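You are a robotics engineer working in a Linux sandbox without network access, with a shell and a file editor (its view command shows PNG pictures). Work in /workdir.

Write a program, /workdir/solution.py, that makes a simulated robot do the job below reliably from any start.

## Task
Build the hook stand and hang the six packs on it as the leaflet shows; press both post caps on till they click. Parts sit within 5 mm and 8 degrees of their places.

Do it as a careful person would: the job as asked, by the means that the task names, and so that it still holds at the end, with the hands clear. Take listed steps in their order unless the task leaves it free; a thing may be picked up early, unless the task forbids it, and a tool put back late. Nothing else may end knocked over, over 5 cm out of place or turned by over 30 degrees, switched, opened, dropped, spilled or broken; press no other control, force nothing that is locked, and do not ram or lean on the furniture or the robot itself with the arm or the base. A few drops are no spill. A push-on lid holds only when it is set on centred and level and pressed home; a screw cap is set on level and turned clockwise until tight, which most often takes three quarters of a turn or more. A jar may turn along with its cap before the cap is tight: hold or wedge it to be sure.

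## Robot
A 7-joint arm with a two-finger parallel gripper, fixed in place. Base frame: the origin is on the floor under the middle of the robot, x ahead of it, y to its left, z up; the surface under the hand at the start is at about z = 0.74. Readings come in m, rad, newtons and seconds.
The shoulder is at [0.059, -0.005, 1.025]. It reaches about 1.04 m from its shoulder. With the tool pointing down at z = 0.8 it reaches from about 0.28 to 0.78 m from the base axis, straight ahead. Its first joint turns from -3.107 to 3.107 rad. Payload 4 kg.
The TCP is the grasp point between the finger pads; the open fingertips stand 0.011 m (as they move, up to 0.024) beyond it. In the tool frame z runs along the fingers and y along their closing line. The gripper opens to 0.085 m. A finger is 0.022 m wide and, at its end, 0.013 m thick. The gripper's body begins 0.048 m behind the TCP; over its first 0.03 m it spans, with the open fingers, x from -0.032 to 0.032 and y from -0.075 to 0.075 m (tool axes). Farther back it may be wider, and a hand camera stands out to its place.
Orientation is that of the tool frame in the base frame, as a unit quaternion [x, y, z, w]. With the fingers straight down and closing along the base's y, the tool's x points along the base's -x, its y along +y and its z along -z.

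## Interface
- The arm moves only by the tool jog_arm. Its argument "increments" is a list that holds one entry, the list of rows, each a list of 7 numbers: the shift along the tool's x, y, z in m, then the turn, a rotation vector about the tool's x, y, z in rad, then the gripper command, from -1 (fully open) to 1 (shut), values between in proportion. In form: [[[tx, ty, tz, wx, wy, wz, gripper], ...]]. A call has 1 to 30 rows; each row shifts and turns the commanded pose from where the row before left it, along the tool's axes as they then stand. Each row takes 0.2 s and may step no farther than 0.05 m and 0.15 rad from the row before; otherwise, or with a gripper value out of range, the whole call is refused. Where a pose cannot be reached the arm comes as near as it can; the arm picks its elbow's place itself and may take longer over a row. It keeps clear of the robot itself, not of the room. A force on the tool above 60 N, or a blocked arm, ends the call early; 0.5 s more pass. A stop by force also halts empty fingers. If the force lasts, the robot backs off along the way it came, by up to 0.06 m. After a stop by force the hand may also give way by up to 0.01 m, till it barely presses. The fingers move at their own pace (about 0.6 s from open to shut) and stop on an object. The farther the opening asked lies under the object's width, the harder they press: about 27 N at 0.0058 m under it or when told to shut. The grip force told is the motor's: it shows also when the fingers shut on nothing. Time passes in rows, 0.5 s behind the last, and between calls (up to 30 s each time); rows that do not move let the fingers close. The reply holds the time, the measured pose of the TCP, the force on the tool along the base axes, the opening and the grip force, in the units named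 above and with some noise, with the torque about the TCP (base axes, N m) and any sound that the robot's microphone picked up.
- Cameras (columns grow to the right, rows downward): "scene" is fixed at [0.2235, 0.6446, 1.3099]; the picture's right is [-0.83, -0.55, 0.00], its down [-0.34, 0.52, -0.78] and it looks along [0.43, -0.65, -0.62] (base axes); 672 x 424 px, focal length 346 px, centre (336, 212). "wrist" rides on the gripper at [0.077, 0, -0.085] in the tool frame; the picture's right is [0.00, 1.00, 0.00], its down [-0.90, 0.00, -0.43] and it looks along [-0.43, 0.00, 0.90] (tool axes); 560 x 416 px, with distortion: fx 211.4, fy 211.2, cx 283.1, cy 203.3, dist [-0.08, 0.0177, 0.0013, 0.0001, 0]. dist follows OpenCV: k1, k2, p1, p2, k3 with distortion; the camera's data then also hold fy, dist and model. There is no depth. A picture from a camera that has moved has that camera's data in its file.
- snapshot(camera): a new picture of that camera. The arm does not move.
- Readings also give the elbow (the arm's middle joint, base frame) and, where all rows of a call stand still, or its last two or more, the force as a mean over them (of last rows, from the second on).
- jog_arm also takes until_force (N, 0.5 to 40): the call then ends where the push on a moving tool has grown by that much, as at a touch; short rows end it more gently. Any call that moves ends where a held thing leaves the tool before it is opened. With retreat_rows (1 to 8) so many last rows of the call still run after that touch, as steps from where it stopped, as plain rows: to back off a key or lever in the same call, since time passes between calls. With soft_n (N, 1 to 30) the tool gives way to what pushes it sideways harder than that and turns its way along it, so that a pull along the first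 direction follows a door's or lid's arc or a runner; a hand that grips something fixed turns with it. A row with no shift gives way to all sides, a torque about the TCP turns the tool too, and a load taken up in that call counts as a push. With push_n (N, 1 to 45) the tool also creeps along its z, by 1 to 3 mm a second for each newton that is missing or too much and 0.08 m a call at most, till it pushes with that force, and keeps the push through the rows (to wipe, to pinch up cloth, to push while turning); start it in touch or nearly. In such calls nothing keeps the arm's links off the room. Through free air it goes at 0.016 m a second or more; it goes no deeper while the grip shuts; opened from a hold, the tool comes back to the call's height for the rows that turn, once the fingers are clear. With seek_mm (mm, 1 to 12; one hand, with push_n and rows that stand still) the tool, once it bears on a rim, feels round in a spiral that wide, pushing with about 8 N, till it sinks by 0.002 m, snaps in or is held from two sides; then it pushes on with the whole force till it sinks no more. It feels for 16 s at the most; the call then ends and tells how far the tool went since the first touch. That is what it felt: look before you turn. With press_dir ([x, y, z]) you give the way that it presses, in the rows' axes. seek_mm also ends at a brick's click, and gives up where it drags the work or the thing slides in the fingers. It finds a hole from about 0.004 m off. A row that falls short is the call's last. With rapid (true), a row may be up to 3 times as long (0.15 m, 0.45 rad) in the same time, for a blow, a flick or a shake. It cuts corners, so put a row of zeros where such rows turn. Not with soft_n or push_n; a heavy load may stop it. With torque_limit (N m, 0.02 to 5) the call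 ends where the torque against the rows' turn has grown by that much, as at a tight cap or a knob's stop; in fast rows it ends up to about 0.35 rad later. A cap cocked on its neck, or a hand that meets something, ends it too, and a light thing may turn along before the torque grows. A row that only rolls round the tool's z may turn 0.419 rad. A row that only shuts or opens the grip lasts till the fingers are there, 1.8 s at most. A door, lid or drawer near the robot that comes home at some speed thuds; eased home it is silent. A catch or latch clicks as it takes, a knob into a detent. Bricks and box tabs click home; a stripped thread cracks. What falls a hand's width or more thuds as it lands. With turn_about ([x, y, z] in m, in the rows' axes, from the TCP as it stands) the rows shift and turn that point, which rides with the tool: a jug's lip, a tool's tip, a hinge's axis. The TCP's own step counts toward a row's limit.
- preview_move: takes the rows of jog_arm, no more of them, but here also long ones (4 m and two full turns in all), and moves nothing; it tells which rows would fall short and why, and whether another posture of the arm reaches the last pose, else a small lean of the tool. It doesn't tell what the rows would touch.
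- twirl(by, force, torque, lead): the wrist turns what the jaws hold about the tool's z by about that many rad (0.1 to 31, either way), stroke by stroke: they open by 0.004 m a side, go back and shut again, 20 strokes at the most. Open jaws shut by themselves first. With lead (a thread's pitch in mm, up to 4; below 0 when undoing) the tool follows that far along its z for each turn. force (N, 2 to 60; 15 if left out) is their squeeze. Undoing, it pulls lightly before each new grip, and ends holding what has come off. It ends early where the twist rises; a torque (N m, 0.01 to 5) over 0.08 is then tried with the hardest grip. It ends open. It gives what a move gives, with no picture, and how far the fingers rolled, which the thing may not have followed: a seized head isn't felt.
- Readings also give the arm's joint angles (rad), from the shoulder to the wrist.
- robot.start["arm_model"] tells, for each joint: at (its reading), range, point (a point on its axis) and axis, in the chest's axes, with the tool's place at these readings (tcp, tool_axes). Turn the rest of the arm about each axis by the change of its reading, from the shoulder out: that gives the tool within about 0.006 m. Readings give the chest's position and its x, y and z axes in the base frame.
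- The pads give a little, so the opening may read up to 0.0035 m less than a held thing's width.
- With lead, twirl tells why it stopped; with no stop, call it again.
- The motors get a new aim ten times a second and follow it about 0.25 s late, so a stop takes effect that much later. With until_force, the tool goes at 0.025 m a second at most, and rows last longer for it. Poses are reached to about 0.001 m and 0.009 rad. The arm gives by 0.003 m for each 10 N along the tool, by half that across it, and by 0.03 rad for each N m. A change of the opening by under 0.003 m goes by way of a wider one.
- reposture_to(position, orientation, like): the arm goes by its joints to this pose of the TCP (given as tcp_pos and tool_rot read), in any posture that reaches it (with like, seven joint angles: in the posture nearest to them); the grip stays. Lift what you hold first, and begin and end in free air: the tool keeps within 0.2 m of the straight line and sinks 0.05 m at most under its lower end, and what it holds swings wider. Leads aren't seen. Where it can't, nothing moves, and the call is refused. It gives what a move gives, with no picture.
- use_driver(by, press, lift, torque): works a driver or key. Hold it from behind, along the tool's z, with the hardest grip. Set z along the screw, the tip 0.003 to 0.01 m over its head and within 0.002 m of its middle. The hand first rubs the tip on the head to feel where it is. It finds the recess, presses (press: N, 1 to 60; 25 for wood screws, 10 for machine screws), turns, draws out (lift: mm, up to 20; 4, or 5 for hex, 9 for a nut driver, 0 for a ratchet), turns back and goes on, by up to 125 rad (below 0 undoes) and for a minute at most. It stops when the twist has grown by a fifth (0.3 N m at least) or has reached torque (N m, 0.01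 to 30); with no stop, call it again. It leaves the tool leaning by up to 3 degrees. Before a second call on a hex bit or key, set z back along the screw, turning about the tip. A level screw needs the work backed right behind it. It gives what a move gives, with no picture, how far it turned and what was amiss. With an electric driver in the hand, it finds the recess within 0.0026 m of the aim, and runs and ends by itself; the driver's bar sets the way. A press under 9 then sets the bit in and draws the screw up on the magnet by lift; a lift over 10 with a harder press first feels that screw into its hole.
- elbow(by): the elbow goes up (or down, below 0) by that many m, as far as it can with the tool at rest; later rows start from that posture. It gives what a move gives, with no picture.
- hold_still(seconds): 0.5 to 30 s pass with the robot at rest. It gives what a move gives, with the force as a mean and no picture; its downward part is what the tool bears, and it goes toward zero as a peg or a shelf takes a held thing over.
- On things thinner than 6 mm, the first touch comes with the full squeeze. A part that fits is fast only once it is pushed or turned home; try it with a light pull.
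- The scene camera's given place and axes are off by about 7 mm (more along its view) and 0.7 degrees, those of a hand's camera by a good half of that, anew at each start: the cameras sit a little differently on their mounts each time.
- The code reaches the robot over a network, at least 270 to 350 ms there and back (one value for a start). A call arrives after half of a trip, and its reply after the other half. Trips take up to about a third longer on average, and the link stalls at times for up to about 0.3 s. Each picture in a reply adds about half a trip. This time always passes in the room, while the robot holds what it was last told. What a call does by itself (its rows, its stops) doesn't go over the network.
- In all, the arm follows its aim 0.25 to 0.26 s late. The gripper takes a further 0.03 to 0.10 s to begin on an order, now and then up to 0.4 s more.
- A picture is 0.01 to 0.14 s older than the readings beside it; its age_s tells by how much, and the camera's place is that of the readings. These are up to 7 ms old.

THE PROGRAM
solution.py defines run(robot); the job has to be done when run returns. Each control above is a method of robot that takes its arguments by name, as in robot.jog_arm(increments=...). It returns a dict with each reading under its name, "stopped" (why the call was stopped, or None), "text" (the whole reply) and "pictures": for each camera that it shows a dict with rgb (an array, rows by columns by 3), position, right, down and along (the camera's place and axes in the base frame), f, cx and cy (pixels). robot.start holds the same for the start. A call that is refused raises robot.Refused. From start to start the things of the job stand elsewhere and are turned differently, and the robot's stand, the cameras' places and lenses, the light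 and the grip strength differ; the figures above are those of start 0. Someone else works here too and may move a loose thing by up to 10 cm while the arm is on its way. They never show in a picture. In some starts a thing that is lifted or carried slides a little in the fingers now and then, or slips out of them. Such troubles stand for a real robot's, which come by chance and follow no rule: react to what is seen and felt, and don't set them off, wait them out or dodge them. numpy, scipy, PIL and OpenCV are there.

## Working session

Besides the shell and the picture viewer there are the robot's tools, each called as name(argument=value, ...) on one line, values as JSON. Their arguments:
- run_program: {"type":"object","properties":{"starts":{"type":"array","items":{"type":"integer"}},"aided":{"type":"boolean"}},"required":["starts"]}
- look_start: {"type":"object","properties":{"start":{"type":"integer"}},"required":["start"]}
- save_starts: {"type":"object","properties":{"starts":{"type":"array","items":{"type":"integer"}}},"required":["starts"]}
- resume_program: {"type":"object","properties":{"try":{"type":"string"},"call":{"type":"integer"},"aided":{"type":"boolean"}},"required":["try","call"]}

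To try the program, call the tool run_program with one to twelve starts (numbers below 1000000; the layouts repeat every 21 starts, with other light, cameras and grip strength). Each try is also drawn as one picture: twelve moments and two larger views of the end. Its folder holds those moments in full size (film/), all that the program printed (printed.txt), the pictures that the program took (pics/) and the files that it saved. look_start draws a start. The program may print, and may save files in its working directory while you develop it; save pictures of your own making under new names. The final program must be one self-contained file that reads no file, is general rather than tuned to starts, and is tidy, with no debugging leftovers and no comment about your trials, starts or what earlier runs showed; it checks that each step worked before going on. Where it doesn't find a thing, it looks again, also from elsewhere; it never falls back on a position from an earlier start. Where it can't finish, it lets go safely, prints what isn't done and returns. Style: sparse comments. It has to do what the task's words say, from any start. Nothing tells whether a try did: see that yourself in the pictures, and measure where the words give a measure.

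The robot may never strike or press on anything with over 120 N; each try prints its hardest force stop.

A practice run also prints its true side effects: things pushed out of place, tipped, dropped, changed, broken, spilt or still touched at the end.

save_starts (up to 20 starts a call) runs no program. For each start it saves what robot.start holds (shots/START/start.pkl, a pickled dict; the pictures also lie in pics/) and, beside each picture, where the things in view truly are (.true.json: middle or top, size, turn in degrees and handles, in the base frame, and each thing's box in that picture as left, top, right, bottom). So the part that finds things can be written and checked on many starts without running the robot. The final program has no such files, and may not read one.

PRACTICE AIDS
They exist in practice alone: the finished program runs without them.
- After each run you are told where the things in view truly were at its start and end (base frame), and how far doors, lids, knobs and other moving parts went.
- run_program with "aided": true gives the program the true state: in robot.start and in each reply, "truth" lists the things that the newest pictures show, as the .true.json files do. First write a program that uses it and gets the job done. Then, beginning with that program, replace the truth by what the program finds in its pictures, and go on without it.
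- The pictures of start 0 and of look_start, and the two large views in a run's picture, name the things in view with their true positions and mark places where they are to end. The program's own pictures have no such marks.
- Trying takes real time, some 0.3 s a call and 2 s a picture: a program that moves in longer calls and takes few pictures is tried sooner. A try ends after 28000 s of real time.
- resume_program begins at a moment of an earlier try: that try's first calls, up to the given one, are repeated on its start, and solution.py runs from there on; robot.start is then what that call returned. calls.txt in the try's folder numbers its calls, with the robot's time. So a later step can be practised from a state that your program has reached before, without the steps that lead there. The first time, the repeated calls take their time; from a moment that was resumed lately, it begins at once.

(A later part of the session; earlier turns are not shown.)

```bash
cd /workdir; cat src/f_arm.py src/g_grips.py
```

```text
# ---------------------------------------------------------------- the arm

class Trouble(Exception):
    """A step did not go as planned."""


class NoWay(Trouble):
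    """The arm cannot get there from where it is."""


MAST = [(bulk(upright(-55, 165, (740, 1700), 78)), np.eye(4))]
COLUMN = MAST + [(bulk(upright(60, 0, (740, 1080), 55), box((-130, 140), 130, (680, 745))), np.eye(4))]
GIVE = 0.3 * MM
CLUTTER = [(bulk(box(3000, 3000, (-500, 112))), pose(Z * TABLE))]
WAYS = np.array([Z] + [turn(Z * k * 2 * np.pi / n) @ turn(Y * slant) @ Z
                       for slant, n in ((0.26, 4), (0.52, 8), (0.8, 8)) for k in range(n)])


class Arm:
    def __init__(self, robot, obstacles):
        self.robot, self.obstacles = robot, obstacles
        self.kin = Kinematics(robot.start)
        self.lens = Lens()
        self.command, self.load, self.clicked, self.bias = -1.0, None, False, np.zeros(3)
        self.note(robot.start)

    def note(self, reply, aim=None):
        """Takes in a reply. aim is the commanded pose, where that is known."""
        self.reply, self.stopped = reply, reply['stopped']
        self.T = pose(reply['tcp_pos'] + self.bias, Rotation.from_quat(reply['tool_rot']).as_matrix())
        self.q = np.array(reply['joint angles'])
        self.opening = reply['opening'] / MM
        self.force = np.array(reply['contact_force'])
        self.aim = shifted(self.T, -self.force * GIVE) if aim is None or self.stopped else aim
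        self.clicked = self.clicked or 'snap' in str(reply.get('heard'))
        if self.load and self.opening < 1:
            self.load = None
            raise Trouble('the part left the fingers')
        return reply

    def jog(self, rows, **options):
        aim = None if 'push_n' in options else functools.reduce(np.matmul, untwist(np.array(rows)), self.aim)
        try:
            self.note(self.robot.jog_arm(increments=[[[*map(float, row), self.command] for row in rows]], **options), aim)
        except self.robot.Refused as refusal:
            raise Trouble(f'a move was refused: {refusal}') from None

    def follow(self, poses, **options):
        """Runs through the poses, one a row; says whether it got to the end."""
        rows = [twist(inv(a) @ b) for a, b in zip([self.aim, *poses], poses)]
        for k in range(0, len(rows), 30):
            self.jog(rows[k:k + 30], **options)
            if self.stopped:
                return False
        return True

    def line(self, *goals, step=0.025, **options):
        poses = [self.aim]
        for goal in goals:
            far, angle = apart(poses[-1], goal)
            poses += list(between(poses[-1], goal, int(max(far / step, angle / 0.1)) + 1))
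        return self.follow(poses[1:], **options)

    def settle(self, goal, points=((0, 0, 0),), within=0.7 * MM):
        """Trims the pose till the given points of the tool are where the goal puts them."""
        for _ in range(2):
            if np.linalg.norm(apply(self.T, points) - apply(goal, points), axis=1).max() < within:
                break
            self.jog([0.7 * twist(inv(self.T) @ goal), np.zeros(6)])

    def ease(self):
        """Gives way to what pushes on the tool."""
        if np.linalg.norm(self.force) > 3:
            self.line(self.T)

    def fingers(self, opening):
        self.command = float(np.clip(1 - opening / 42.5, -1, 1))
        self.jog(np.zeros((1, 6)))

    def pause(self):
        self.note(self.robot.hold_still(seconds=0.5), self.aim)

    def look(self):
        self.pause()
        pic = Picture(self.robot.snapshot(camera='wrist')['pictures']['wrist'], self.lens, self.opening)
        error = pic.tool[:3, 3] - self.T[:3, 3]
        self.bias, self.T, self.aim = self.bias + error, shifted(self.T, error), shifted(self.aim, error)
        return pic

    def body_gap(self, T, things, enough, opening=None):
        least = gap(hand_cloud(self.opening if opening is None else opening), T, things, enough)
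        if self.load:
            least = np.minimum(least, gap(shape_cloud(self.load[0]), T @ self.load[1], things, enough))
        return least

    def room(self, q, enough=20 * MM):
        """The least gap between the room and the arm, the hand and its load, for each set of angles."""
        things = self.obstacles()
        T, joints, _ = self.kin.forward(q)
        return np.minimum(arm_gap(joints, things + MAST), self.body_gap(T, things + COLUMN, enough))

    def sweep(self, a, b):
        return a + np.linspace(0, 1, int(np.abs(b - a) @ [45, 45, 25, 35, 15, 20, 8]) + 3)[:, None] * (b - a)

    def free(self, a, b, margin):
        """Whether the straight join keeps its distance from all that is known and, but for its ends, stays high."""
        q = self.sweep(a, b)
        T = self.kin.forward(q)[0]
        ends = [(k, np.linalg.norm(T[:, :3, 3] - T[k, :3, 3], axis=1), np.linalg.norm(T[:, :2, 3] - T[k, :2, 3], axis=1))
                for k in (0, -1)]
        over = self.body_gap(T, CLUTTER, 1 * MM)
        if (over < np.minimum.reduce([0 * over] + [over[k] - 10 * MM + 1.0 * aside for k, _, aside in ends])).any():
            return False
        least = self.room(q, margin)
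        need = np.minimum.reduce([np.full(len(q), margin)] + [least[k] - 1 * MM + 0.25 * far for k, far, _ in ends])
        return bool((least >= need - 1e-9).all())

    def route(self, goal):
        """A chain of postures to goal whose straight joins are free, or None."""
        nodes = [self.q, goal]
        for q in (self.q, goal):
            T = self.kin.forward(q[None])[0][0]
            inward = -unit(T[:3, 3] * [1, 1, 0]) * max(np.hypot(*T[:2, 3]) - 0.42, 0)
            lifts = np.array([shifted(T, Z * up + inward * share) for up, share in
                              ((0.05, 0), (0.12, 0), (0.08, 0.3), (0.16, 0.5), (0.22, 0.9))]
                             + [T @ at(z=-50), shifted(T @ at(z=-70), Z * 0.07)])
            near, reached = self.kin.solve(lifts, np.tile(q, (len(lifts), 1)), 10, relax=False)
            nodes += list(near[reached & (np.abs(near - q).max(1) < 1.3)])
            nodes.append(np.array([heading(T[:3, 3]), 0.1, 0, 1.55, 0, 1.15, q[6]]))
        fit_for_use = self.room(np.array(nodes)) > 5 * MM
        nodes = np.array([q for k, q in enumerate(nodes) if k < 2 or fit_for_use[k]])
        length = np.abs(nodes[:, None] - nodes) @ [1, 1, 0.5, 1, 0.3, 0.4, 0.1] + 0.7
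        for margin in (25 * MM, 10 * MM, 4 * MM):
            cost, checked = length.copy(), set()
            while True:
                far, before = csgraph.dijkstra(cost, indices=1, return_predecessors=True)
                if not np.isfinite(far[0]):
                    break
                chain = [0]
                while chain[-1] != 1:
                    chain.append(before[chain[-1]])
                for a, b in zip(chain, chain[1:]):
                    if (a, b) not in checked and not self.free(nodes[a], nodes[b], margin):
                        cost[a, b] = cost[b, a] = np.inf
                        break
                    checked.add((a, b))
                else:
                    return nodes[chain[1:]]
        return None

    def swing(self, goal, depth=0):
        """Goes by the joints, in as many stretches as the controller needs to take it straight."""
        T = self.kin.forward(self.sweep(self.q, goal))[0]
        p, middle = T[:, :3, 3], (self.q + goal) / 2
        chord = unit(p[-1] - p[0])
        off = np.linalg.norm(p - p[0] - np.outer(np.clip((p - p[0]) @ chord, 0, np.linalg.norm(p[-1] - p[0])), chord), axis=1)
        if depth > 2 or off.max() < 0.15 and p[:, 2].min() > p[[0, -1], 2].min() - 0.035:
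            try:
                self.note(self.robot.reposture_to(position=(p[-1] - self.bias).tolist(), like=goal.tolist(),
                                                  orientation=Rotation.from_matrix(T[-1, :3, :3]).as_quat().tolist()), T[-1])
            except self.robot.Refused:
                if depth > 1:
                    raise NoWay('the arm found no way') from None
            else:
                if self.stopped:
                    raise Trouble('the arm was stopped on its way')
                return
        self.swing(middle, depth + 1)
        self.swing(goal, depth + 1)

    def travel(self, goal):
        chain = self.route(goal)
        if chain is None:
            raise NoWay('no free way for the arm')
        for q in chain:
            self.swing(q)

    def approach(self, T, q):
        """Travels to the pose T, in a posture like q."""
        near, reached = self.kin.solve(T[None], q[None], 10, relax=False)
        if not reached[0]:
            raise Trouble('a pose is out of reach')
        self.travel(near[0])

    def choose(self, poses, costs, margin=15 * MM):
        """The cheapest of the poses that is reached with room to spare, and its angles."""
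        q, cost = self.kin.postures(poses, self.q)
        cost = cost + np.asarray(costs)[:, None]
        order = [k for k in np.argsort(cost, axis=None) if np.isfinite(cost.flat[k])]
        for s in range(0, len(order), 12):
            some = q.reshape(-1, 7)[order[s:s + 12]]
            good = np.nonzero(self.room(some, margin) >= margin)[0]
            if len(good):
                return order[s + good[0]] // q.shape[1], some[good[0]]
        return None, None

    def view(self, target, distance, wish=Z, slant=0.0, roll=None, besides=(), hiders=(), length=0 * X):
        """Takes a picture of target from about that far and from the way wished, unlike the pictures besides.

        Gives None where the camera cannot get there.
        """
        if not self.load and self.opening < 80 and self.body_gap(self.T[None], self.obstacles(), 10 * MM, 85)[0] > 8 * MM:
            self.fingers(85)
        inward = heading(-target)
        poses, costs = [], []
        for way in WAYS @ turn(Z * inward).T:
            cost = 2.5 * abs(np.arccos(min(way @ unit(wish), 1)) - slant) + 4 * abs(way[:2] @ length[:2])
            cost += sum(4 * np.exp(-(np.linalg.norm(way - unit(pic.T[:3, 3] - target)) / 0.5) ** 2) for pic in besides)
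            around = target + 0.012 * np.array([X, -X, Y, -Y, Z])
            cost += sum(3 * shape.blocks(apply(inv(T), target + way * distance), apply(inv(T), around)).mean() for shape, T in hiders)
            for spin, scale in itertools.product(np.arange(-3, 5) * np.pi / 4, (1, 1.25, 1.6)):
                yaw = (inward if roll is None else roll) + spin
                poses.append(pose(target + way * distance * scale, axes_from(-way, np.array([-np.sin(yaw), np.cos(yaw), 0]))))
                costs.append(cost + (0.2 if roll is None else 1.0) * abs(spin) + 3 * (scale - 1))
        poses = np.array(poses) @ rot(X, -0.1) @ inv(MOUNT)
        costs = np.array(costs) + 60 * np.maximum(-self.body_gap(poses, CLUTTER, 1 * MM), 0)
        for _ in range(4):
            k, q = self.choose(poses, costs, 22 * MM)
            if k is None:
                break
            try:
                self.travel(q)
                return self.look()
            except NoWay:
                costs[np.linalg.norm(poses[:, :3, 3] - poses[k, :3, 3], axis=1) < 0.06] += 10
        note('no view', target)  #dbg
        return None


# ---------------------------------------------------------------- grips

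class Grips:
    """The ways to hold a shape, as tool poses in its frame.

    A family gives the points to hold, the closing line, the width there, the turns in degrees about that line,
    how far the fingertips go past the point, and a cost.
    """

    def __init__(self, shape, *families):
        rows = []
        for points, closing, width, angles, depths, cost in families:
            down = Y if closing[2] else -Z
            for (k, point), angle, (j, depth), side in itertools.product(enumerate(points), angles, enumerate(depths), (1, -1)):
                z, y = turn(closing * angle * DEG) @ down, closing * side
                T = pose((point + z * (depth - finger_tip(width))) * MM, np.c_[np.cross(y, z), y, z])
                way_in = np.array([T @ at(z=-back) for back in (0, 15, 35)])
                if gap(hand_cloud(width + 8), way_in, [(shape, np.eye(4))]).min() > 2 * MM and (
                        gap(hand_cloud(width + 1), T[None], [(shape, np.eye(4))])[0] > 0.2 * MM):
                    rows.append((T, width, cost + 0.25 * (k + j) + 0.6 * abs(angle) * DEG))
        self.T, self.width, self.cost = map(np.array, zip(*rows))


def both_ways(*angles):
    return sorted({s * a for a in angles for s in (1, -1)})


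PACK_GRIPS = Grips(PACK, ([(0, 0, 56), (0, 0, 44), (0, 0, 33)], X, 50, (0, 10, 20, 25, 30, 35, 40, 50, 60, 75, 90, 110, 180), (14, 8, 3), 0),
                   ([(0, -4, 48), (0, -4, 33)], X, 50, (30, 40, 50, 60, 120, 130, 140, 150), (4,), 0.7),
                   ([(0, 0, 20), (0, 0, 10)], X, 50, (45, 60, 75, 90, 110, 130), (8, 3), 1),
                   ([(0, 0, 52), (0, 0, 38)], Y, 20, (0, 10, 20, 30, 45, 60, 90, 120), (14, 6), 0.8))
GRIPS = {
    'post': Grips(POST, ([(0, 0, 138), (0, 0, 115)], X, 16, (0, 15, 30, 45, 60, 75, 90), (12, 6), 0)),
    'bar': Grips(BAR, ([(0, 0, 14), (40, 0, 14)], Y, 6, both_ways(0, 15, 30, 45), (9, 4), 0),
                 ([(0, 0, 12)], Z, 24, (0, 20, 160, 180), (7,), 3)),
    'cap': Grips(CAP, ([(0, 0, 11)], X, 22, (0, 15, 30, 45, 55, 90, 125, 135), (7, 4, 1), 0)),
    'hook': Grips(HOOK, ([(0, 0, 22), (0, 0, 25)], Y, 12.8, both_ways(0, 15, 30, 45), (7, 3), 0),
                  *[([(s * 4, 0, z)], Y, 12.8, s * np.array(angles), (7, 3), 0.3) for s in (-1, 1)
                    for z, angles in ((16, (30, 40, 50)), (21, (45, 60, 75)), (25, (75, 90, 105, 120)))],
                  ([(0, 0, 20.5)], Z, 41, (60, 75, 90, 105, 120, -60, -75, -90, -105, -120), (5,), 3),
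                  ([(0, 0, 30)], X, 19, both_ways(0, 15, 30, 45), (10, 2, -2), 1.2)),
    'sign': Grips(SIGN, ([(0, 0, 80), (30, 0, 80)], Y, 4, both_ways(0, 15, 30, 45), (12,), 0),
                  ([(21.5, 0, 72)], Z, 50, (0, 180), (5,), 3)),
    'blue': PACK_GRIPS, 'orange': PACK_GRIPS, 'green': PACK_GRIPS}
BACK = 60


def hold_costs(arm, paths, grips, widths, things):
    """For each path of a part and each grip, the cost of holding it along the path and the angles at its end.

    The open hand must also get away backwards from the end. The cost is inf where this cannot be done.
    """
    tools = (paths[:, None] @ grips[None, :, None]).reshape(-1, paths.shape[1], 4, 4)
    width, end = np.tile(widths, len(paths)), tools[:, -1]
    least = np.where((end[:, 2, 2] < 0.05) & (np.linalg.norm(end[:, :3, 3] - arm.kin.hand * end[:, :3, 2] - arm.kin.shoulder, axis=1)
                                               < arm.kin.upper + arm.kin.fore), 12 * MM, -1)
    checks = [(end, 8, 0), (end, 0, 0), (end @ at(z=-20), 8, 0), (end @ at(z=-40), 10, 2 * MM), (end @ at(z=-BACK), 12, 5 * MM)]
    for poses, wider, spare in checks + [(tools[:, k], 0, 0) for k in range(paths.shape[1] - 1)]:
        for w in np.unique(width[least > 1.5 * MM]):
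            some = np.nonzero((least > 1.5 * MM) & (width == w))[0]
            least[some] = np.minimum(least[some], gap(hand_cloud(w + wider), poses[some], things + COLUMN, 12 * MM + spare) - spare)
    cost, angles = np.full(len(end), np.inf), np.zeros((len(end), 7))
    some = np.nonzero(least > 1.5 * MM)[0]
    if len(some):
        q, strain = arm.kin.postures(end[some], arm.q, 2)
        i, k = np.nonzero(np.isfinite(strain))
        if len(i):
            for poses in (end @ at(z=-BACK), tools[:, 0]):
                near, reached = arm.kin.solve(poses[some[i]], q[i, k], 5, relax=False)
                strain[i, k] += np.where(reached & (np.abs(near - q[i, k]).max(1) < 0.8), 0.5 * arm.kin.strain(near), np.inf)
            strain[i, k] += np.where(arm_gap(arm.kin.forward(q[i, k])[1], things + MAST) > 5 * MM, 0, np.inf)
        lean = np.arccos(np.clip(-end[some, 2, 2], -1, 1))
        cost[some] = 0.6 * strain.min(1) + 0.8 * lean ** 2 + 2 * np.exp(-(least[some] - 1.5 * MM) / (2 * MM))
        angles[some] = q[np.arange(len(some)), strain.argmin(1)]
    return cost.reshape(len(paths), -1), angles.reshape(len(paths), -1, 7)
```

```bash
cd /workdir; cat src/h_job.py
```

```text
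# ---------------------------------------------------------------- what is where

COUNTS = {'sign': 1, 'blue': 2, 'green': 2, 'orange': 2, 'cap': 2, 'bar': 1, 'hook': 3}
SURE = 0.3


class Part:
    """A part of the kit. A lost one is sought round the point last; its old pose is still kept clear of."""

    def __init__(self, kind, T=None, mark=1.0, last=None):
        self.kind, self.T, self.mark, self.last = kind, T, mark, last
        self.slot, self.pics, self.failed = None, [], []

    @property
    def lost(self):
        return self.last is not None

    @property
    def centre(self):
        return self.last if self.lost else apply(self.T, self.kind.body.centre)


def levelled(kind, T):
    """T without the lean that a part standing on a flat face cannot have."""
    if kind.name == 'hook' or T[2, 2] < np.cos((12 if kind.name in ('cap', 'sign') else 4) * DEG):
        return T
    middle = pose(kind.body.centre)
    return pose((T @ middle)[:3, 3], axes_from(Z, T[:3, 0])) @ inv(middle)


class Scene:
    """What is where, and the looking that it takes to know."""

    def __init__(self, robot):
        self.arm = Arm(robot, self.obstacles)
        self.fixed, self.parts, self.held = [(bulk(box(3000, 3000, (-100, 300))), pose(Z * TABLE))], [], None
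        self.stand = self.tray = self.board = self.leaflet = self.bench = None

    def things(self, *but):
        return [(part.kind.body, part.T) for part in self.parts if part.T is not None and part not in (self.held, *but)]

    def obstacles(self, *but):
        return self.fixed + ([] if self.stand is None else [(BASE, self.stand)]) + self.things(*but)

    def loose(self, *but):
        return [part for part in self.parts if not part.slot and part not in (self.held, *but)]

    def judge(self, kind, pics, *but):
        """A judge that is not misled by known things which hide the kind or look like it."""
        others = self.things(*but, *[part for part in self.parts if part.lost])
        others += {'hook': [(RACK, self.tray), (LEAFLET, self.leaflet)], 'post': [(RACK, self.tray), (LEAFLET, self.leaflet)],
                   'bar': [(BASE, self.stand), (LEAFLET, self.leaflet)], 'sign': [(STRIP, self.stand)]}.get(kind.name, [])
        if self.arm.load:
            others += [(self.arm.load[0], pic.tool @ self.arm.load[1]) for pic in pics]
        return Judge(kind, pics, others, [(TRAY_FACE, self.tray), (BOARD_FACE, self.board), (BASE, self.stand)])

    def views(self, *wishes):
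        pics = [self.arm.view(target, distance, **options) for target, distance, options in wishes]
        return [pic for pic in pics if pic]

    def close_ups(self, point, count, distance, slant, besides=(), **options):
        pics = []
        for _ in range(count):
            pics += self.views((point, distance, dict(slant=slant, besides=[*besides, *pics], **options)))
        return pics

    def portraits(self, part, count=2, slant=0.5, besides=()):
        """Close-ups of a part, from across its length and past what stands about."""
        kind = part.kind
        return self.close_ups(apply(part.T, kind.body.centre), count, 0.13 + 0.7 * kind.body.radius, slant, besides,
                              hiders=self.obstacles(part), length=part.T[:3, :3] @ kind.length)

    def search(self, kind, pics, area, count=1):
        """Parts of the kind that are not known yet, as (pose, mark); none that would be inside a fixture."""
        found = self.judge(kind, pics).search(area, count + (5 if kind.name == 'hook' else 3), count)
        return [(T, mark) for T, mark in found if self.bench.holds(T[:3, 3])
                and gap(shape_cloud(kind.body), T[None], self.fixed[2:])[0] > -12 * MM]

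    def find_base(self, pics):
        area = Area(np.eye(4), (-0.1, 0.85), (-0.75, 0.8), 5 * MM)
        for bearing, radius in ((12, 0.45), (55, 0.45), (-35, 0.45), (30, 0.6), (-10, 0.6), (75, 0.4)):
            pics += self.views((apply(rot(Z, bearing * DEG), [radius, 0, TABLE]), 0.5, {}))
            balance(self.arm.lens, pics, area.points(2), 0.6)
            for T, mark in Judge(KINDS['base'], pics, []).search(area, 7)[:1]:
                note('base', mark)  #dbg
                if mark > 0.35:
                    return T
        raise Trouble('the base is nowhere to be seen')

    def find_fixtures(self, pics):
        """The tray lies left of the base, the board right of it and the leaflet behind."""
        def facing_out(T, out):
            return T if T[:3, 0] @ out > 0 else T @ HALF_TURN[0]

        base, others = self.stand[:3, 3], [(BASE, self.stand)]
        radial = pose(base) @ rot(Z, heading(base))
        found = Judge(KINDS['tray'], pics, others).search(Area(radial, (-0.25, 0.35), (0.15, 0.45), 8 * MM), 2)
        if not found or found[0][1] < SURE:
            return False
        self.tray = facing_out(found[0][0], base)
        found = Judge(KINDS['board'], pics, others).search(Area(self.tray, (-0.15, 0.15), (-0.75, -0.45), 8 * MM), 2)
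        if not found or found[0][1] < SURE:
            return False
        self.board = facing_out(found[0][0], self.tray[:3, 0])
        judge, near = Judge(KINDS['leaflet'], pics, []), facing(pics, apply(self.tray @ at(210, -300), PANEL.centre), 6)
        if not near:
            return False
        grid = np.array([self.tray @ at(x, y) @ rot(Z, a) for x in range(140, 300, 12) for y in range(-440, -170, 12) for a in (-0.1, 0, 0.1)])
        self.leaflet, mark = judge.trim(judge.polish(grid[judge.cover(grid, near).argmax()], near, 0.4), near)
        note('fixtures', found[0][1], mark)  #dbg
        return mark > SURE

    def set_fixtures(self):
        self.bench = Area(self.tray, (-0.27, 0.4), (-0.8, 0.3))
        self.fixed = [(GROUND, pose(Z * TABLE)), (BOARD, self.board), (LEAFLET, self.leaflet)] + [
            (shape, self.tray) for shape in (TRAY, RACK, SHELVES, NEXT_BENCH)]

    def survey(self):
        arm, pics = self.arm, []
        arm.line(lifted(arm.T, max(1100 - arm.T[2, 3] / MM, 1)))
        self.stand = self.find_base(pics)
        base = self.stand[:3, 3]
        for spread, out, far in ((30, 0.1, 0.5), (42, 0.0, 0.52), (20, 0.15, 0.46)):
            pics += self.views(*[(apply(rot(Z, k * spread * DEG), base + unit(base * [1, 1, 0]) * out * (k == 0)), far, {})
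                                 for k in (1, 0, -1)])
            balance(arm.lens, pics, Area(pose(base) @ rot(Z, heading(base)), (-0.12, 0.15), (-0.35, 0.35)).points(3))
            if self.find_fixtures(pics):
                break
        else:
            raise Trouble('the tray, the board and the leaflet are not all to be seen')
        self.set_fixtures()
        self.fixed += CLUTTER + [(bulk(box(180, (-100, 40), (0, 210))), self.board)]
        places = [(-170, -600), (90, -580), (-190, -380), (-190, -150), (-190, 90), (60, 130), (190, 60), (110, -90)]
        pics += self.views(*[(apply(self.tray @ at(*place), 0 * X), 0.33, {}) for place in places])
        out = heading(self.tray[:3, 0])
        pics += self.views(*[(base + self.tray[:3, 1] * aside, far, dict(roll=out + roll, wish=Z + self.tray[:3, :2] @ lean))
                             for aside, far, roll, lean in ((0.05, 0.24, np.pi / 2, (0, 0)), (0, 0.3, np.pi, (0, 0)),
                                                            (0, 0.3, 0.0, (-0.5, 0)), (-0.04, 0.24, -np.pi / 2, (0, 0.3)))])
        balance(arm.lens, pics, Area(self.tray, (-0.2, 0.18), (-0.76, -0.12)).points(3))
        self.stand, self.tray, self.board = calibrate(
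            arm.lens, [(KINDS[name].edges, T) for name, T in (('base', self.stand), ('tray', self.tray), ('board', self.board))], pics)
        self.leaflet = Judge(KINDS['leaflet'], pics, []).trim(self.leaflet, facing(pics, apply(self.leaflet, PANEL.centre), 6))[0]
        self.set_fixtures()
        self.parts = [Part(KINDS['post'], self.board @ T) for T in HOLDERS]
        for name, count in COUNTS.items():
            found = self.search(KINDS[name], pics, self.bench, count)
            parts = [Part(KINDS[name], T, mark) for T, mark in found[:count] if mark > 0.15]
            self.parts += parts + [Part(KINDS[name], last=base) for _ in range(count - len(parts))]
            note(name, *[mark for _, mark in found])  #dbg
        for part in self.parts:
            if part.lost or part.mark < 0.42:
                self.locate(part)
        note('survey', dump=self)  #dbg

    def inspect(self, part):
        """Looks closely at a loose part; says whether it is about where it was."""
        kind, point = part.kind, apply(part.T, part.kind.body.centre)
        pics = self.portraits(part)
        judge = self.judge(kind, pics, part)
        found = [judge.trim(part.T, pics)]
        if kind.name != 'post' or found[0][1] < SURE:
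            found.append(judge.near(point))
        T, mark = max(found, key=lambda f: f[1])
        note('inspect', kind.name, *[f[1] for f in found], part=(part, T))  #dbg
        if mark > SURE:
            part.T, part.mark, part.pics, part.last = levelled(kind, T), mark, pics, None
        return mark > SURE

    def locate(self, part):
        """Makes sure where a loose part is: at its place, else round that, else anywhere on the bench."""
        if not part.lost and self.inspect(part):
            return
        part.last, old, pics = part.centre, part.T, []
        places = [apply(self.tray @ at(x, y), 0 * X) for x in (-170, 20, 200) for y in range(150, -760, -220)]
        for place in [part.last] * 2 + sorted(places, key=lambda p: np.linalg.norm(p - part.last)):
            place = place * [1, 1, 0] + Z * TABLE
            pics = pics[-4:] + self.close_ups(place, 2, 0.3, 0.3, pics[-2:], hiders=self.obstacles(part))
            for T, mark in self.search(part.kind, pics, Area(pose(place), (-0.22, 0.22), (-0.22, 0.22)))[:3]:
                note('candidate', part.kind.name, mark, T[:3, 3])  #dbg
                if mark > 0.2:
                    part.T = T
                    if self.inspect(part):
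                        return
                    part.T = old
        raise Trouble(f'a {part.kind.name} part is nowhere to be seen')

    def check_neighbours(self, part):
        """Looks in a part's close-ups whether the loose parts beside it still lie as they did."""
        for other in self.loose(part):
            if other.lost or np.linalg.norm(other.centre - part.centre) > 0.07 + other.kind.body.radius:
                continue
            T, mark = self.judge(other.kind, part.pics, other).trim(other.T, part.pics)
            note('neighbour', other.kind.name, mark, other.kind.off(T, other.T)[0] * 1000, part=(other, T))  #dbg
            if mark < SURE or other.kind.off(T, other.T)[0] > 3 * MM:
                self.locate(other)

    def check_stand(self, pics):
        """Says whether the stand is where it was; if not, it is found anew, with all that is on it."""
        def shift(T):
            return np.linalg.norm(apply(T, STRIP.corners) - apply(self.stand, STRIP.corners), axis=1).max()

        kind = KINDS['base']
        T, share = self.judge(kind, pics).fit(self.stand, pics)
        note('stand', share, shift(T) * 1000, twist(inv(self.stand) @ T) * 1000)  #dbg
        if share > 0.75 and shift(T) < 1.5 * MM:
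            return True
        pics = self.close_ups(self.stand[:3, 3], 2, 0.42, 0.3)
        judge = self.judge(kind, pics, *[part for part in self.parts if part.slot])
        found = [judge.trim(self.stand, pics)] + judge.search(Area(self.stand, (-0.2, 0.2), (-0.2, 0.2), 5 * MM), 4)
        T, mark = max(found, key=lambda f: f[1])
        if mark < SURE:
            raise Trouble('the stand is nowhere to be seen')
        self.move_stand(T)
        pics += self.close_ups(self.stand[:3, 3], 2, 0.28, 0.3)
        judge = self.judge(kind, pics)
        T, share = max((judge.fit(T @ at(x), pics, 10) for x in (0, -15, 15)), key=lambda f: f[1])
        note('stand anew', mark, share, twist(inv(self.stand) @ T) * 1000)  #dbg
        self.move_stand(T)
        return False

    def move_stand(self, T):
        for part in self.parts:
            if part.slot:
                part.T = T @ inv(self.stand) @ part.T
        self.stand = T
```

```bash
cd /workdir; sed -n 1,260p src/i_work.py
```

```text
# ---------------------------------------------------------------- handling parts

STEADY = {'hook': [rot(X, 0.07)] + tilted(Y, 90, -90), 'cap': tilted(X, 0, 90), 'post': tilted(X, 0, 90),
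          'bar': tilted(X, 0, 90), 'sign': tilted(X, 0, 90)}
SITE = bulk(box(140, (28, 52), (0, 212)), box(105, (-62, 45), (78, 200)))
PACK_RESTS = tilted(X, 0, 90) + tilted(Y, 90)


def varied(grips, cost, count):
    """The cheapest few grips that differ in the way that the hand points."""
    chosen = []
    for g in np.argsort(cost)[:np.isfinite(cost).sum()]:
        if all(np.abs(grips.T[g, :3, :3] - grips.T[k, :3, :3]).max() > 0.2 for k in chosen):
            chosen.append(g)
    return np.array(chosen[:count], int)


def grounded(kind, T):
    """T with the part's middle over the origin and its lowest point at that level."""
    T = pose(R=T[:3, :3]) @ pose(-kind.body.centre)
    return shifted(T, -Z * apply(T, kind.body.corners)[:, 2].min())


def barred(kind, T):
    """For each grip inf if the bench is in its way when the part rests as at T, else 0."""
    grips, poses = GRIPS[kind.name], grounded(kind, T) @ kind.some_twins
    room = [gap(hand_cloud(w), poses @ G, [(GROUND, np.eye(4))], 2 * MM).max() for G, w in zip(grips.T, grips.width)]
    return np.where(np.array(room) > 1.5 * MM, 0, np.inf)


def cheapest(cost, stances, q):
    best = cost.argmin(0), np.arange(cost.shape[1])
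    return cost[best], stances[best], q[best]


def upward(T):
    return np.stack([lifted(T, 45), T], -3)


class Handling(Scene):
    """Picking up, carrying and setting down. A path is a list of poses that lead a part to where it rests."""

    def grip_costs(self, kind, path, things):
        """For each grip its least cost on the path, with the tool's pose in the part's frame and the angles for that."""
        grips, twins = GRIPS[kind.name], kind.twins[:, None]
        cost, q = hold_costs(self.arm, path @ twins, grips.T, grips.width, things)
        return cheapest(cost, twins @ grips.T, q)

    def skew_costs(self, part, things):
        """Like grip_costs, for a hand that is turned or leant off the part's faces: shutting it then turns the part."""
        grips, twins = GRIPS[part.kind.name], part.kind.some_twins[:, None]
        tools = part.T @ twins @ grips.T
        pads = tools[..., :3, 3] + tools[..., :3, 2] * (finger_tip(grips.width)[:, None] - 6) * MM
        skews = tilted(Z, -30, -15, 15, 30) + tilted(unit(np.cross(part.centre, Z)), 10, 20)
        tools = np.concatenate([pose(pads) @ skew @ pose(-pads) @ tools for skew in skews])
        cost, q = hold_costs(self.arm, upward(np.eye(4))[None], tools.reshape(-1, 4, 4), np.tile(grips.width + 16, len(tools)),
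                             things + [(part.kind.body, part.T)])
        return cheapest(cost.reshape(len(tools), -1) + 3, inv(part.T) @ tools, q.reshape(len(tools), -1, 7))

    def free_spots(self, part, count, shun):
        """Places on the bench with room round them, the handiest first."""
        grid = np.array([(x, y, 0) for x in range(-160, 330, 20) for y in range(-740, 250, 20)]) * MM
        things = self.obstacles(part)[1:] + [(bulk(box(150, (-110, 75), 50)), self.stand)]
        spots, costs = [], []
        for floor in (0, 8 * MM):
            points = apply(self.tray, grid) + Z * floor
            room = np.min([shape.depth(apply(inv(T), points + Z * 2 * MM)).min(1) for shape, T in things
                           if not floor or shape not in (TRAY, BOARD)], 0)
            if floor:
                room = np.minimum(room, np.minimum(np.minimum(grid[:, 0] + 0.04, 0.125 - grid[:, 0]), 0.115 - np.abs(grid[:, 1])))
            for p, r in zip(points[room > 0.03], room[room > 0.03]):
                if shun is None or np.linalg.norm(p - shun) > 0.17:
                    spots.append(p)
                    costs.append(((np.hypot(*p[:2]) - 0.5) / 0.15) ** 2 - 40 * min(r, 0.085) + np.linalg.norm(p - part.centre))
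        chosen = []
        for k in np.argsort(costs):
            if all(np.linalg.norm(spots[k] - p) > 0.07 for p in chosen):
                chosen.append(spots[k])
        return chosen[:count]

    def stopovers(self, part, shun=None):
        """For each way of resting, the poses in which the part can be set down, each with its twins."""
        kind = part.kind
        for spots, rest in itertools.product(np.array_split(self.free_spots(part, 16, shun), 4), STEADY.get(kind.name, PACK_RESTS)):
            T = grounded(kind, rest)
            yaws = np.arange(0, 360 if rest[2, 2] < 0.5 else 360 / len(kind.twins), 30) * DEG
            poses = (pose(np.reshape(spots, (-1, 1, 3))) @ rot(Z, yaws) @ T).reshape(-1, 4, 4)
            clear = gap(shape_cloud(kind.body), lifted(poses, 7), self.obstacles(part), 10 * MM) > 4 * MM
            poses = poses[clear & (apply(inv(self.tray) @ poses, kind.body.corners)[:, :, 0].min(1, initial=1) > -0.195)]
            if len(poses):
                yield poses[:, None] @ kind.some_twins

    def stop_costs(self, stops, grips, widths, things):
        """The cost of each grip at each twin of each stopover."""
        cost = hold_costs(self.arm, upward(stops.reshape(-1, 4, 4)), grips, widths, things)[0]
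        lying = np.arccos(np.clip(stops[..., 2, 2], -1, 1))
        return cost.reshape(*stops.shape[:2], len(grips)) + 0.6 * lying[..., None]

    def pick_costs(self, part, path):
        grips, things = GRIPS[part.kind.name], self.obstacles(part)
        cost, stance, q = self.grip_costs(part.kind, path, things)
        if cost.min() > 4 and not part.slot:
            cost, stance, q = cheapest(*map(np.array, zip((cost, stance, q), self.skew_costs(part, things))))
        for g in part.failed:
            cost = cost + 2 * (np.abs(grips.T[:, :3, :3] - grips.T[g, :3, :3]).max((1, 2)) < 0.3)
        return cost + grips.cost, stance, q

    def plan(self, part, path, place_cost, shun=None):
        """The cheapest way to take the part along path: its cost, what pick needs, and a stopover or None.

        place_cost is what each grip costs where the part is to go.
        """
        grips, things = GRIPS[part.kind.name], self.obstacles(part) + [(SITE, self.stand)]
        pick, stance, q = self.pick_costs(part, path)
        g = (pick + place_cost).argmin()
        cost, stop = pick[g] + place_cost[g] if shun is None else np.inf, None
        indirect = np.minimum(place_cost, 8 + barred(part.kind, np.eye(4))) if cost > 7 else None
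        for tried, stops in enumerate(self.stopovers(part, shun) if cost > 7 else ()):
            if cost < (9 if tried < 3 else 20) and tried:
                break
            onward = (place_cost if stops[0, 0, 2, 2] > 0.5 else indirect) + grips.cost
            unusable = barred(part.kind, stops[0, 0])
            down, up = varied(grips, pick + unusable, 6), varied(grips, onward + unusable, 10)
            if not len(down):
                continue
            first = self.stop_costs(stops, grips.T[down], grips.width[down], things) + pick[down]
            total, able = np.full(len(stops), 30.0), np.isfinite(first).any((1, 2))
            if len(up) and able.any():
                second = self.stop_costs(stops[able], grips.T[up], grips.width[up], things) + onward[up]
                total[able] = np.minimum(second.min((1, 2)), 30)
            total += 2 + first.min((1, 2))
            k = total.argmin()
            if total[k] < cost:
                twin, j = divmod(first[k].argmin(), len(down))
                cost, g, stop = total[k], down[j], stops[k, twin]
        return cost, (g, stance[g], q[g]), stop

    def pick(self, part, path, g, stance, q):
        """Takes hold of the part with grip g, the tool at stance in the part's frame, and runs the path backwards."""
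        arm, kind = self.arm, part.kind
        grip, width = GRIPS[kind.name].T[g], GRIPS[kind.name].width[g]
        way = np.array([part.T @ stance @ at(z=-back) for back in (0, 15, 30, BACK)])
        wide = max(width + np.array((22, 16, 12, 8, 28)), key=lambda w: gap(hand_cloud(w), way, self.obstacles()[1:], 3 * MM).min())
        arm.fingers(wide)
        arm.approach(way[-1], q)
        pic = arm.look()
        judge = self.judge(kind, part.pics + [pic], part)
        T = judge.trim(part.T, judge.pics)[0]
        here, mark = judge.fit(T, [pic])
        note('pick', kind.name, g, mark, np.array(kind.off(here, T)) * 1000, twist(inv(part.T) @ T) * 1000, part=(part, T))  #dbg
        if mark < 0.3 or kind.off(here, T)[0] > 5 * MM:
            raise Trouble('the part has moved')
        T = levelled(kind, kind.aligned(T, part.T))
        path, part.T, goal = T @ inv(part.T) @ path, T, T @ stance
        arm.line(goal @ at(z=15 - BACK))
        arm.line(goal, until_force=5, step=0.01)
        blocked = arm.stopped and apart(goal, arm.T)[0] > 3 * MM
        if not arm.stopped:
            arm.settle(goal)
        if not blocked:
            arm.fingers(0)
        note('grip', blocked, width, arm.opening, arm.reply['finger_force'], arm.force, twist(inv(goal) @ arm.T) * 1000)  #dbg
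        if blocked or not max(width - 4.5, 1) < arm.opening < width + 2.5:
            part.failed.append(g)
            arm.fingers(wide)
            arm.line(goal @ at(z=-BACK))
            raise Trouble('the fingers did not get hold of the part')
        self.held, arm.load = part, (kind.body, inv(grip @ untwist(twist(inv(goal) @ arm.T) * [1, 0, 1, 0, 1, 0])))
        self.vacate(part)
        if not arm.line(*(path[-2::-1] @ inv(T) @ arm.T), until_force=15, step=0.01):
            note('stuck', arm.stopped, arm.force)  #dbg
            arm.pause()
            part.failed.append(g)
            arm.line(goal, until_force=5, step=0.01)
            self.release()
            raise Trouble('the part is caught')

    @staticmethod
    def vacate(part):
        if part.slot:
            part.slot.part, part.slot.done = None, False
        part.slot = None

    def bring(self, path, twins):
        """Carries the held part to the start of the path; gives the twin of it that is to be run."""
        arm = self.arm
        paths, grip = path @ np.array(twins)[:, None], inv(arm.load[1])
        cost, q = hold_costs(arm, paths, grip[None], [round(arm.opening)], self.obstacles())
        k = cost[:, 0].argmin()
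        if not np.isfinite(cost[k, 0]):
            raise Trouble('the part cannot be put there as it is held')
        arm.approach(paths[k, 0] @ grip, q[k, 0])
        return twins[k]

    def check_hold(self, pic):
        """Sees whether the part has slid in the fingers."""
        kind, T = self.held.kind, pic.tool @ self.arm.load[1]
        tight = fit(kind.edges, T, [pic], (0.7, 0.2, 0.7, 0.3, 1, 0.3), pic.tool)
        wide = fit(kind.edges, T, [pic], (5, 0.3, 5, 0.5, 8, 0.5), pic.tool, reach=24)
        note('in hand', *[v for f in (tight, wide) for v in (f[1], twist(inv(pic.tool) @ f[0] @ inv(self.arm.load[1])) * 1000)], part=(self.held, tight[0]))  #dbg
        T = max((tight[1] + 0.08, 1, tight[0]), (wide[1], 0, wide[0]))[2]
        self.arm.load = (kind.body, inv(pic.tool) @ T)

    def release(self):
        arm, part = self.arm, self.held
        arm.ease()
        part.T, part.pics = arm.T @ arm.load[1], []
        arm.load = self.held = None
        arm.fingers(arm.opening + 9)
        arm.line(arm.T @ at(z=-25), until_force=8, step=0.01)
        arm.line(arm.T @ at(z=25 - BACK))

    def set_down(self, T):
        arm = self.arm
        self.bring(upward(T), [np.eye(4)])
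        self.check_hold(arm.look())
        tool = T @ inv(arm.load[1])
        if arm.line(lifted(tool, 12), until_force=4):
            arm.line(lifted(tool, -10), until_force=2, step=0.002)
        note('set down', arm.stopped, twist(inv(T) @ arm.T @ arm.load[1]) * 1000)  #dbg
        self.release()

    def set_aside(self):
        """Sets the held part down at the best free place, or failing that where the hand is."""
        arm, part = self.arm, self.held
        part.T = arm.T @ arm.load[1]
        for stops in self.stopovers(part):
            cost = self.stop_costs(stops, inv(arm.load[1])[None], [round(arm.opening)], self.obstacles())
            if np.isfinite(cost.min()):
                return self.set_down(stops.reshape(-1, 4, 4)[cost.argmin()])
        for spot in self.free_spots(part, 3, None):
            low = apply(part.T, part.kind.body.corners)[:, 2].min()
            over = shifted(arm.T, (spot - part.centre) * [1, 1, 0] + Z * (spot[2] + 0.06 - low))
            k, q = arm.choose(over[None], [0])
            if k is not None:
                arm.travel(q)
                break
        arm.line(lifted(arm.T, -350), until_force=2, step=0.005)
        self.release()

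    def empty_hand(self):
        """After trouble: leaves the hand empty, and knows a fallen part to be lost."""
        arm = self.arm
        for _ in range(3):
            try:
                arm.pause()
                if arm.load:
                    self.set_aside()
                break
            except Trouble as trouble:
                note('TROUBLE in set_aside', trouble)  #dbg
                continue
        if self.held and not arm.load:
            self.held.T, self.held.last, self.held = None, arm.T[:3, 3], None

    def make_room(self, blockers, point):
        """Moves one of the loose parts away from the point, the nearest that can be gripped."""
        for part in sorted(blockers, key=lambda p: np.linalg.norm(p.centre - point)):
```

```bash
cd /workdir; sed -n 260,520p src/i_work.py; cat tmp/harness.py
```

```text
        for part in sorted(blockers, key=lambda p: np.linalg.norm(p.centre - point)):
            self.locate(part)
            cost, hold, stop = self.plan(part, upward(part.T), np.zeros(len(GRIPS[part.kind.name].T)), point)
            note('make room', part.kind.name, cost)  #dbg
            if np.isfinite(cost):
                self.pick(part, upward(part.T), *hold)
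                return self.set_down(stop)
        raise Trouble('there is no room for the hand')


# ---------------------------------------------------------------- the job

class Slot:
    """A place on the stand: the kind of part, where it ends in the stand's frame, and how far above it sets off."""

    def __init__(self, step, name, x, y, z, rise=0):
        self.step, self.kind, self.goal, self.rise = step, KINDS[name], at(x, y, z), rise
        self.part, self.done = None, False


POST_Z, BAR_Z, CAP_Z, CLIP_Z, PACK_Z = 8, 157, 191, 159, 79
COLUMNS = (('blue', -80), ('orange', 0), ('green', 80))
CLIPPED = dict(loose=(1.5, 1, 1, 1, 1, 2), pivot=Z * CLIP_DEPTH * MM)
DROOP = at(z=CLIP_DEPTH) @ rot(X, 0.045) @ at(z=-CLIP_DEPTH)


def leaflet_steps():
    return ([Slot('a post', 'post', x, POST_Y, POST_Z, 52) for x in (-POST_X, POST_X)]
            + [Slot('the notched bar', 'bar', 0, POST_Y, BAR_Z, 56)]
            + [Slot('a post cap', 'cap', x, POST_Y, CAP_Z, 25) for x in (-POST_X, POST_X)]
            + [Slot('a hook', 'hook', x, POST_Y, CLIP_Z, 40) for _, x in COLUMNS]
            + [Slot(f'the {row} {colour} pack', colour, x, y, PACK_Z)
               for row, y in (('rear', 8), ('front', -26)) for colour, x in COLUMNS]
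            + [Slot('the header sign', 'sign', 0, POST_Y, CLIP_Z, 42)])


class Job(Handling):
    def __init__(self, robot):
        super().__init__(robot)
        self.slots = leaflet_steps()

    def hook_of(self, slot):
        return next(s for s in self.slots if s.kind.name == 'hook' and s.goal[0, 3] == slot.goal[0, 3])

    def way_in(self, slot):
        goal = self.stand @ slot.goal
        if slot.rise:
            return np.array([lifted(goal, slot.rise), goal])
        root, bend, tip = apply(self.hook_of(slot).part.T, ROD * MM)
        R = axes_from(Z, np.cross(root - bend, Z))
        rest = root + (bend - root) * ((goal[:3, 3] - root) @ self.stand[:3, 1]) / ((bend - root) @ self.stand[:3, 1])
        holes = [tip - R[:, 1] * 35 * MM, tip - R[:, 1] * 3 * MM, bend + Z * MM, rest, rest - Z * (HOLE_RADIUS - ROD_RADIUS - 1) * MM]
        return np.array([pose(hole, R) @ at(z=-HOLE_Z) for hole in holes])

    def way_out(self, part):
        """The path by which a part came to where it is; one that sits badly on the stand goes back as it went on."""
        if not part.slot:
            return upward(part.T)
        path = np.array([part.kind.aligned(T, part.T) for T in self.way_in(part.slot)])
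        if part.slot.rise:
            return np.array([lifted(part.T, part.slot.rise), part.T])
        return np.array([*path[:3], lifted(part.T, 4), part.T])

    def beside(self, path, part):
        """The loose parts near a path."""
        points = apply(path, part.kind.body.centre)
        return [other for other in self.loose(part) if not other.lost and other.kind.name != 'post'
                and np.linalg.norm(points - other.centre, axis=1).min() < 0.1 + other.kind.body.radius]

    def fetch(self, slot):
        """Gets a part for the slot into the hand, held so that it can go in."""
        def effort(part):
            if part.lost:
                return 60
            pick = self.pick_costs(part, upward(part.T))[0]
            return min((pick + place_cost).min(), pick.min() + 8, 50)

        kind, way_in, part = slot.kind, self.way_in(slot), slot.part
        for _ in range(8):
            place_cost = self.grip_costs(kind, way_in, self.obstacles(slot.part))[0]
            if part is None:
                choice = [part for part in self.loose() if part.kind is kind]
                part = min(choice, key=effort) if len(choice) > 1 else choice[0]
            if not part.slot:
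                self.locate(part)
                self.check_neighbours(part)
            place_cost = self.grip_costs(kind, way_in, self.obstacles(part))[0]
            near = self.beside(way_in, part)
            blockers = [other for other in near if gap(shape_cloud(kind.body), way_in, [(other.kind.body, other.T)]).min() < 8 * MM]
            if blockers or near and place_cost.min() > 6:
                self.make_room(blockers or near, way_in[-1, :3, 3])
                continue
            if not np.isfinite(place_cost).any():
                raise Trouble('the hand cannot get to its place')
            path = self.way_out(part)
            cost, hold, stop = self.plan(part, path, place_cost)
            note('plan', kind.name, cost, hold[0], stop is not None, np.isfinite(place_cost).sum(), place_cost.min())  #dbg
            if not np.isfinite(cost):
                self.make_room(self.beside(path, part), part.centre)
                continue
            self.pick(part, path, *hold)
            if stop is None:
                return
            self.set_down(stop)
        raise Trouble('the part cannot be brought to hand')

    def push_in(self, slot, tools):
        """Pushes the held part down into its slot; says whether it got to the bottom."""
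        def short():
            return arm.T[2, 3] - tools[-1, 2, 3]

        arm, cap = self.arm, slot.kind.name == 'cap'
        arm.clicked = False
        arm.line(lifted(tools[-1], -6), until_force=22 if cap else 10, step=0.004)
        note('in', bool(arm.stopped), twist(inv(tools[-1]) @ arm.T) * 1000, short() * 1000, arm.force, arm.clicked)  #dbg
        if short() > 3 * MM and not arm.clicked:
            arm.jog(np.zeros((3, 6)), push_n=14, seek_mm=5, press_dir=(-arm.T[2, :3]).tolist())
            note('seek', arm.stopped, short() * 1000, arm.force, arm.clicked, arm.reply['text'][-200:])  #dbg
        return arm.clicked and cap or short() < (6 if cap else 3.5) * MM

    def thread(self, tools):
        """Runs the held pack along its hook; says whether it got to its place."""
        arm = self.arm
        before = between(tools[0], tools[1], 4)[2]
        if arm.line(before, until_force=3):
            arm.settle(before, [0 * X, apply(arm.load[1], Z * HOLE_Z * MM)])
        arm.line(*tools[1:], until_force=3, step=0.005)
        note('thread', arm.stopped, (arm.T[:3, 3] - tools[-1, :3, 3]) @ self.stand[:3, :3] * 1000, arm.force)  #dbg
        return np.linalg.norm(arm.T[:2, 3] - tools[-1, :2, 3]) < 2.5 * MM

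    def seat(self, slot):
        arm, kind, sure = self.arm, slot.kind, False
        for _ in range(4):
            twin = self.bring(self.way_in(slot), kind.twins)
            pic = arm.look()
            self.check_hold(pic)
            if not sure and not self.check_stand([pic]):
                sure = True
                continue
            tools = self.way_in(slot) @ twin @ inv(arm.load[1])
            arm.line(tools[0], until_force=5)
            if slot.rise:
                arm.settle(tools[0], [0 * X, arm.load[1][:3, 3]])
            if self.push_in(slot, tools) if slot.rise else self.thread(tools):
                slot.part, self.held.slot = self.held, slot
                return self.release()
            arm.pause()
            behind = [T for T in tools[-2::-1] if slot.rise or (T[:3, 3] - arm.T[:3, 3]) @ self.stand[:3, 1] < 0]
            arm.line(*behind, until_force=15, step=0.01)
            sure = False
        raise Trouble('the part does not go in')

    def press(self, slot):
        """Presses a cap home with the shut fingertips."""
        arm, grip = self.arm, at(z=20 + finger_tip(0)) @ rot(X, np.pi)
        paths = upward(self.stand @ slot.goal) @ np.array(ROUND)[:, None]
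        cost, q = hold_costs(arm, paths, grip[None], [0], self.obstacles(slot.part))
        k = cost[:, 0].argmin()
        if not np.isfinite(cost[k, 0]):
            raise Trouble('the cap is out of reach')
        arm.fingers(0)
        arm.approach(paths[k, 0] @ grip, q[k, 0])
        arm.line(lifted(paths[k, 1], -14) @ grip, until_force=35, step=0.004)
        note('press', arm.stopped, (arm.T[2, 3] - (paths[k, 1] @ grip)[2, 3]) * 1000, arm.force, arm.clicked)  #dbg
        arm.line(paths[k, 0] @ grip)

    def verify(self, slot, pics):
        """Sees whether a part sits in its slot; one that is not there at all is lost."""
        kind, part = slot.kind, slot.part
        goal = self.way_in(slot)[-1] @ (DROOP if kind.name == 'hook' else np.eye(4))
        for again in (False, True):
            if again:
                pics = pics + self.portraits(part, 2, 0.8, pics)
            judge = self.judge(kind, pics, part)
            T, mark = judge.trim(goal, pics, **(CLIPPED if kind.name == 'hook' else {}))
            far, angle = kind.off(T, goal)
            note('placed', kind.name, mark, far * 1000, angle / DEG, twist(inv(goal) @ T) * 1000, part=(part, T))  #dbg
            if mark > 0.2 and far < 3.5 * MM and angle < 6 * DEG:
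                part.T = T if kind.name == 'hook' else goal
                return True
        part.T, part.pics = T, pics
        if mark < 0.2:
            self.vacate(part)
            part.T, part.last = None, part.centre
        return False

    def fill(self, slot):
        for attempt in range(6):
            try:
                note('---', slot.step)  #dbg
                self.fetch(slot)
                self.seat(slot)
                if slot.kind.name == 'cap' and not self.arm.clicked:
                    self.press(slot)
                if self.verify(slot, self.portraits(slot.part, 2, 0.7)):
                    slot.done = True
                    return
            except Trouble as trouble:
                note('TROUBLE', trouble, self.arm.stopped)  #dbg
                self.empty_hand()
                if attempt == 3: break  #dbg
        if slot.kind.body is PACK and not slot.part: return note('GIVEN UP', slot.step)  #dbg
        raise Trouble(f'{slot.step} would not go to its place')

    def clear_site(self):
        """Moves away the parts that could not be gripped once the stand is up."""
        for part in self.loose():
            for _ in range(3):
                if part.lost or part.kind.name in ('post', 'bar', 'sign'):
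                    break
                free, built = (self.grip_costs(part.kind, upward(part.T), self.fixed + [(BASE, self.stand)] + site)[0].min()
                               for site in ([], [(SITE, self.stand)]))
                note('site', part.kind.name, free, built)  #dbg
                if built <= free + 2.5:
                    break
                try:
                    self.make_room([part], self.stand[:3, 3])
                except Trouble as trouble:
                    note('TROUBLE', trouble, self.arm.stopped)  #dbg
                    self.empty_hand()

    def build(self):
        self.clear_site()
        for slot in self.slots:
            self.fill(slot)
        self.review()

    def review(self):
        middle = apply(self.stand, Z * 0.14)
        pics = self.views(*[(middle + self.stand[:3, 0] * x, 0.28, dict(wish=self.stand[:3, :3] @ (12 * x, -1, 1))) for x in (-0.06, 0, 0.06)])
        for slot in self.slots:  #dbg
            if slot.part:  #dbg
                T, mark = self.judge(slot.kind, pics, slot.part).trim(slot.part.T, pics)  #dbg
                note('review', slot.kind.name, mark, slot.kind.off(T, slot.part.T)[0] * 1000, part=(slot.part, T))  #dbg

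    def withdraw(self):
        """Lets go of what is held and takes the hand up, clear of everything."""
        self.empty_hand()
        if self.stand is not None:
            self.arm.view(self.stand[:3, 3], 0.48)


def run(robot):
    job = Job(robot)
    try:
        job.survey()
        job.build()
    except Trouble as trouble:
        print(f'Stopped: {trouble}. Not done:', ', '.join(slot.step for slot in job.slots if not slot.done))
    try:
        job.withdraw()
    except Trouble as trouble:
        print(f'The hand could not be taken clear: {trouble}.')


import pickle, time, traceback
_LOG, _CALLS, _EVENTS, _run = None, [], [], run
NAME={'base':'hook stand base','post':'stand post','bar':'notched bar','cap':'post cap','hook':'display hook','sign':'header sign','blue':'rim block pack','orange':'drain powder pack','green':'camphor tablet pack'}
def _fmt(v):
    if isinstance(v,np.ndarray): return '['+' '.join(f'{x:.1f}' if np.abs(v).max()>1.5 else f'{x:.3f}' for x in v.ravel())+']'
    if isinstance(v,(float,np.floating)): return f'{v:.2f}'
    return str(v).replace('\n',' | ')
def note(*a,part=None,dump=None):
    extra=''; last=_CALLS[-1][2] if _CALLS else {}
    if part is not None and last.get('truth') is not None:
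        c=apply(part[1],part[0].kind.body.centre); ts=[t for t in last['truth'] if t['name']==NAME[part[0].kind.name]]
        if ts:
            t=min(ts,key=lambda t:np.linalg.norm(c-t['centre'])); e=(c-t['centre'])*1000
            extra=f" <err {e[0]:.1f},{e[1]:.1f},{e[2]:.1f} t{np.arccos(np.clip(part[1][2,2],-1,1))/DEG:.0f}/{t['tilt']:.0f}>"
    j=_JOB[0] if _JOB else None
    if j is not None:
        _EVENTS.append(dict(what=a[0],call=len(_CALLS),fix=j.arm.lens.fix,gain=j.arm.lens.gain,stand=j.stand,tray=j.tray,board=j.board,leaflet=j.leaflet,
            parts=[(p.kind.name,p.T,j.slots.index(p.slot) if p.slot else None,p is j.held,p.last) for p in j.parts],load=j.arm.load and j.arm.load[1],T=j.arm.T.copy(),q=j.arm.q,
            part=part and (part[0].kind.name,part[1],j.parts.index(part[0]) if part[0] in j.parts else None)))
    if _LOG: print(len(_CALLS),f"{_now():.0f}s",f'c{time.process_time():.0f}',f'w{(time.time()-_T0)/60:.0f}',*map(_fmt,a),extra,file=_LOG,flush=True)
_JOB=[]; _T0=time.time(); _LIMIT=62
_init=Job.__init__
def _init2(self,robot): _init(self,robot); _JOB[:]=[self]
Job.__init__=_init2
class _Rec:
    def __init__(s,r): s.r,s.start,s.Refused=r,r.start,r.Refused
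    def __getattr__(s,name):
        def call(**k):
            if time.time()-_T0>_LIMIT*60: raise RuntimeError('wall clock')
            try: out=getattr(s.r,name)(**k)
            except s.Refused as e:
                _CALLS.append((name,k,dict(refused=str(e),time_s=_CALLS[-1][2].get('time_s',0) if _CALLS else 0))); raise
            keep=dict(out); keep['pictures']={c:{**p,'rgb':cv2.imencode('.png',np.ascontiguousarray(p['rgb']))[1]} for c,p in (out.get('pictures') or {}).items()}
            _CALLS.append((name,k,keep))
            if out.get('heard') and 'snap' not in str(out['heard']) or out.get('stopped') and 'as much as was asked' not in out['stopped']: note('!!',name,out.get('heard'),out.get('stopped'))
            return out
        return call
def run(robot):
    global _LOG
    _LOG=open('log.txt','w')
    try: _run(_Rec(robot))
    except Exception: traceback.print_exc(file=_LOG); print(traceback.format_exc()[-200:])
    finally:
        note('end'); _LOG.flush()
        pickle.dump(dict(start=dict(robot.start),calls=_CALLS,events=_EVENTS),open('rec.pkl','wb'))
def _now(): return max([c[2].get('time_s',0) for c in _CALLS[-3:]]+[0])
```

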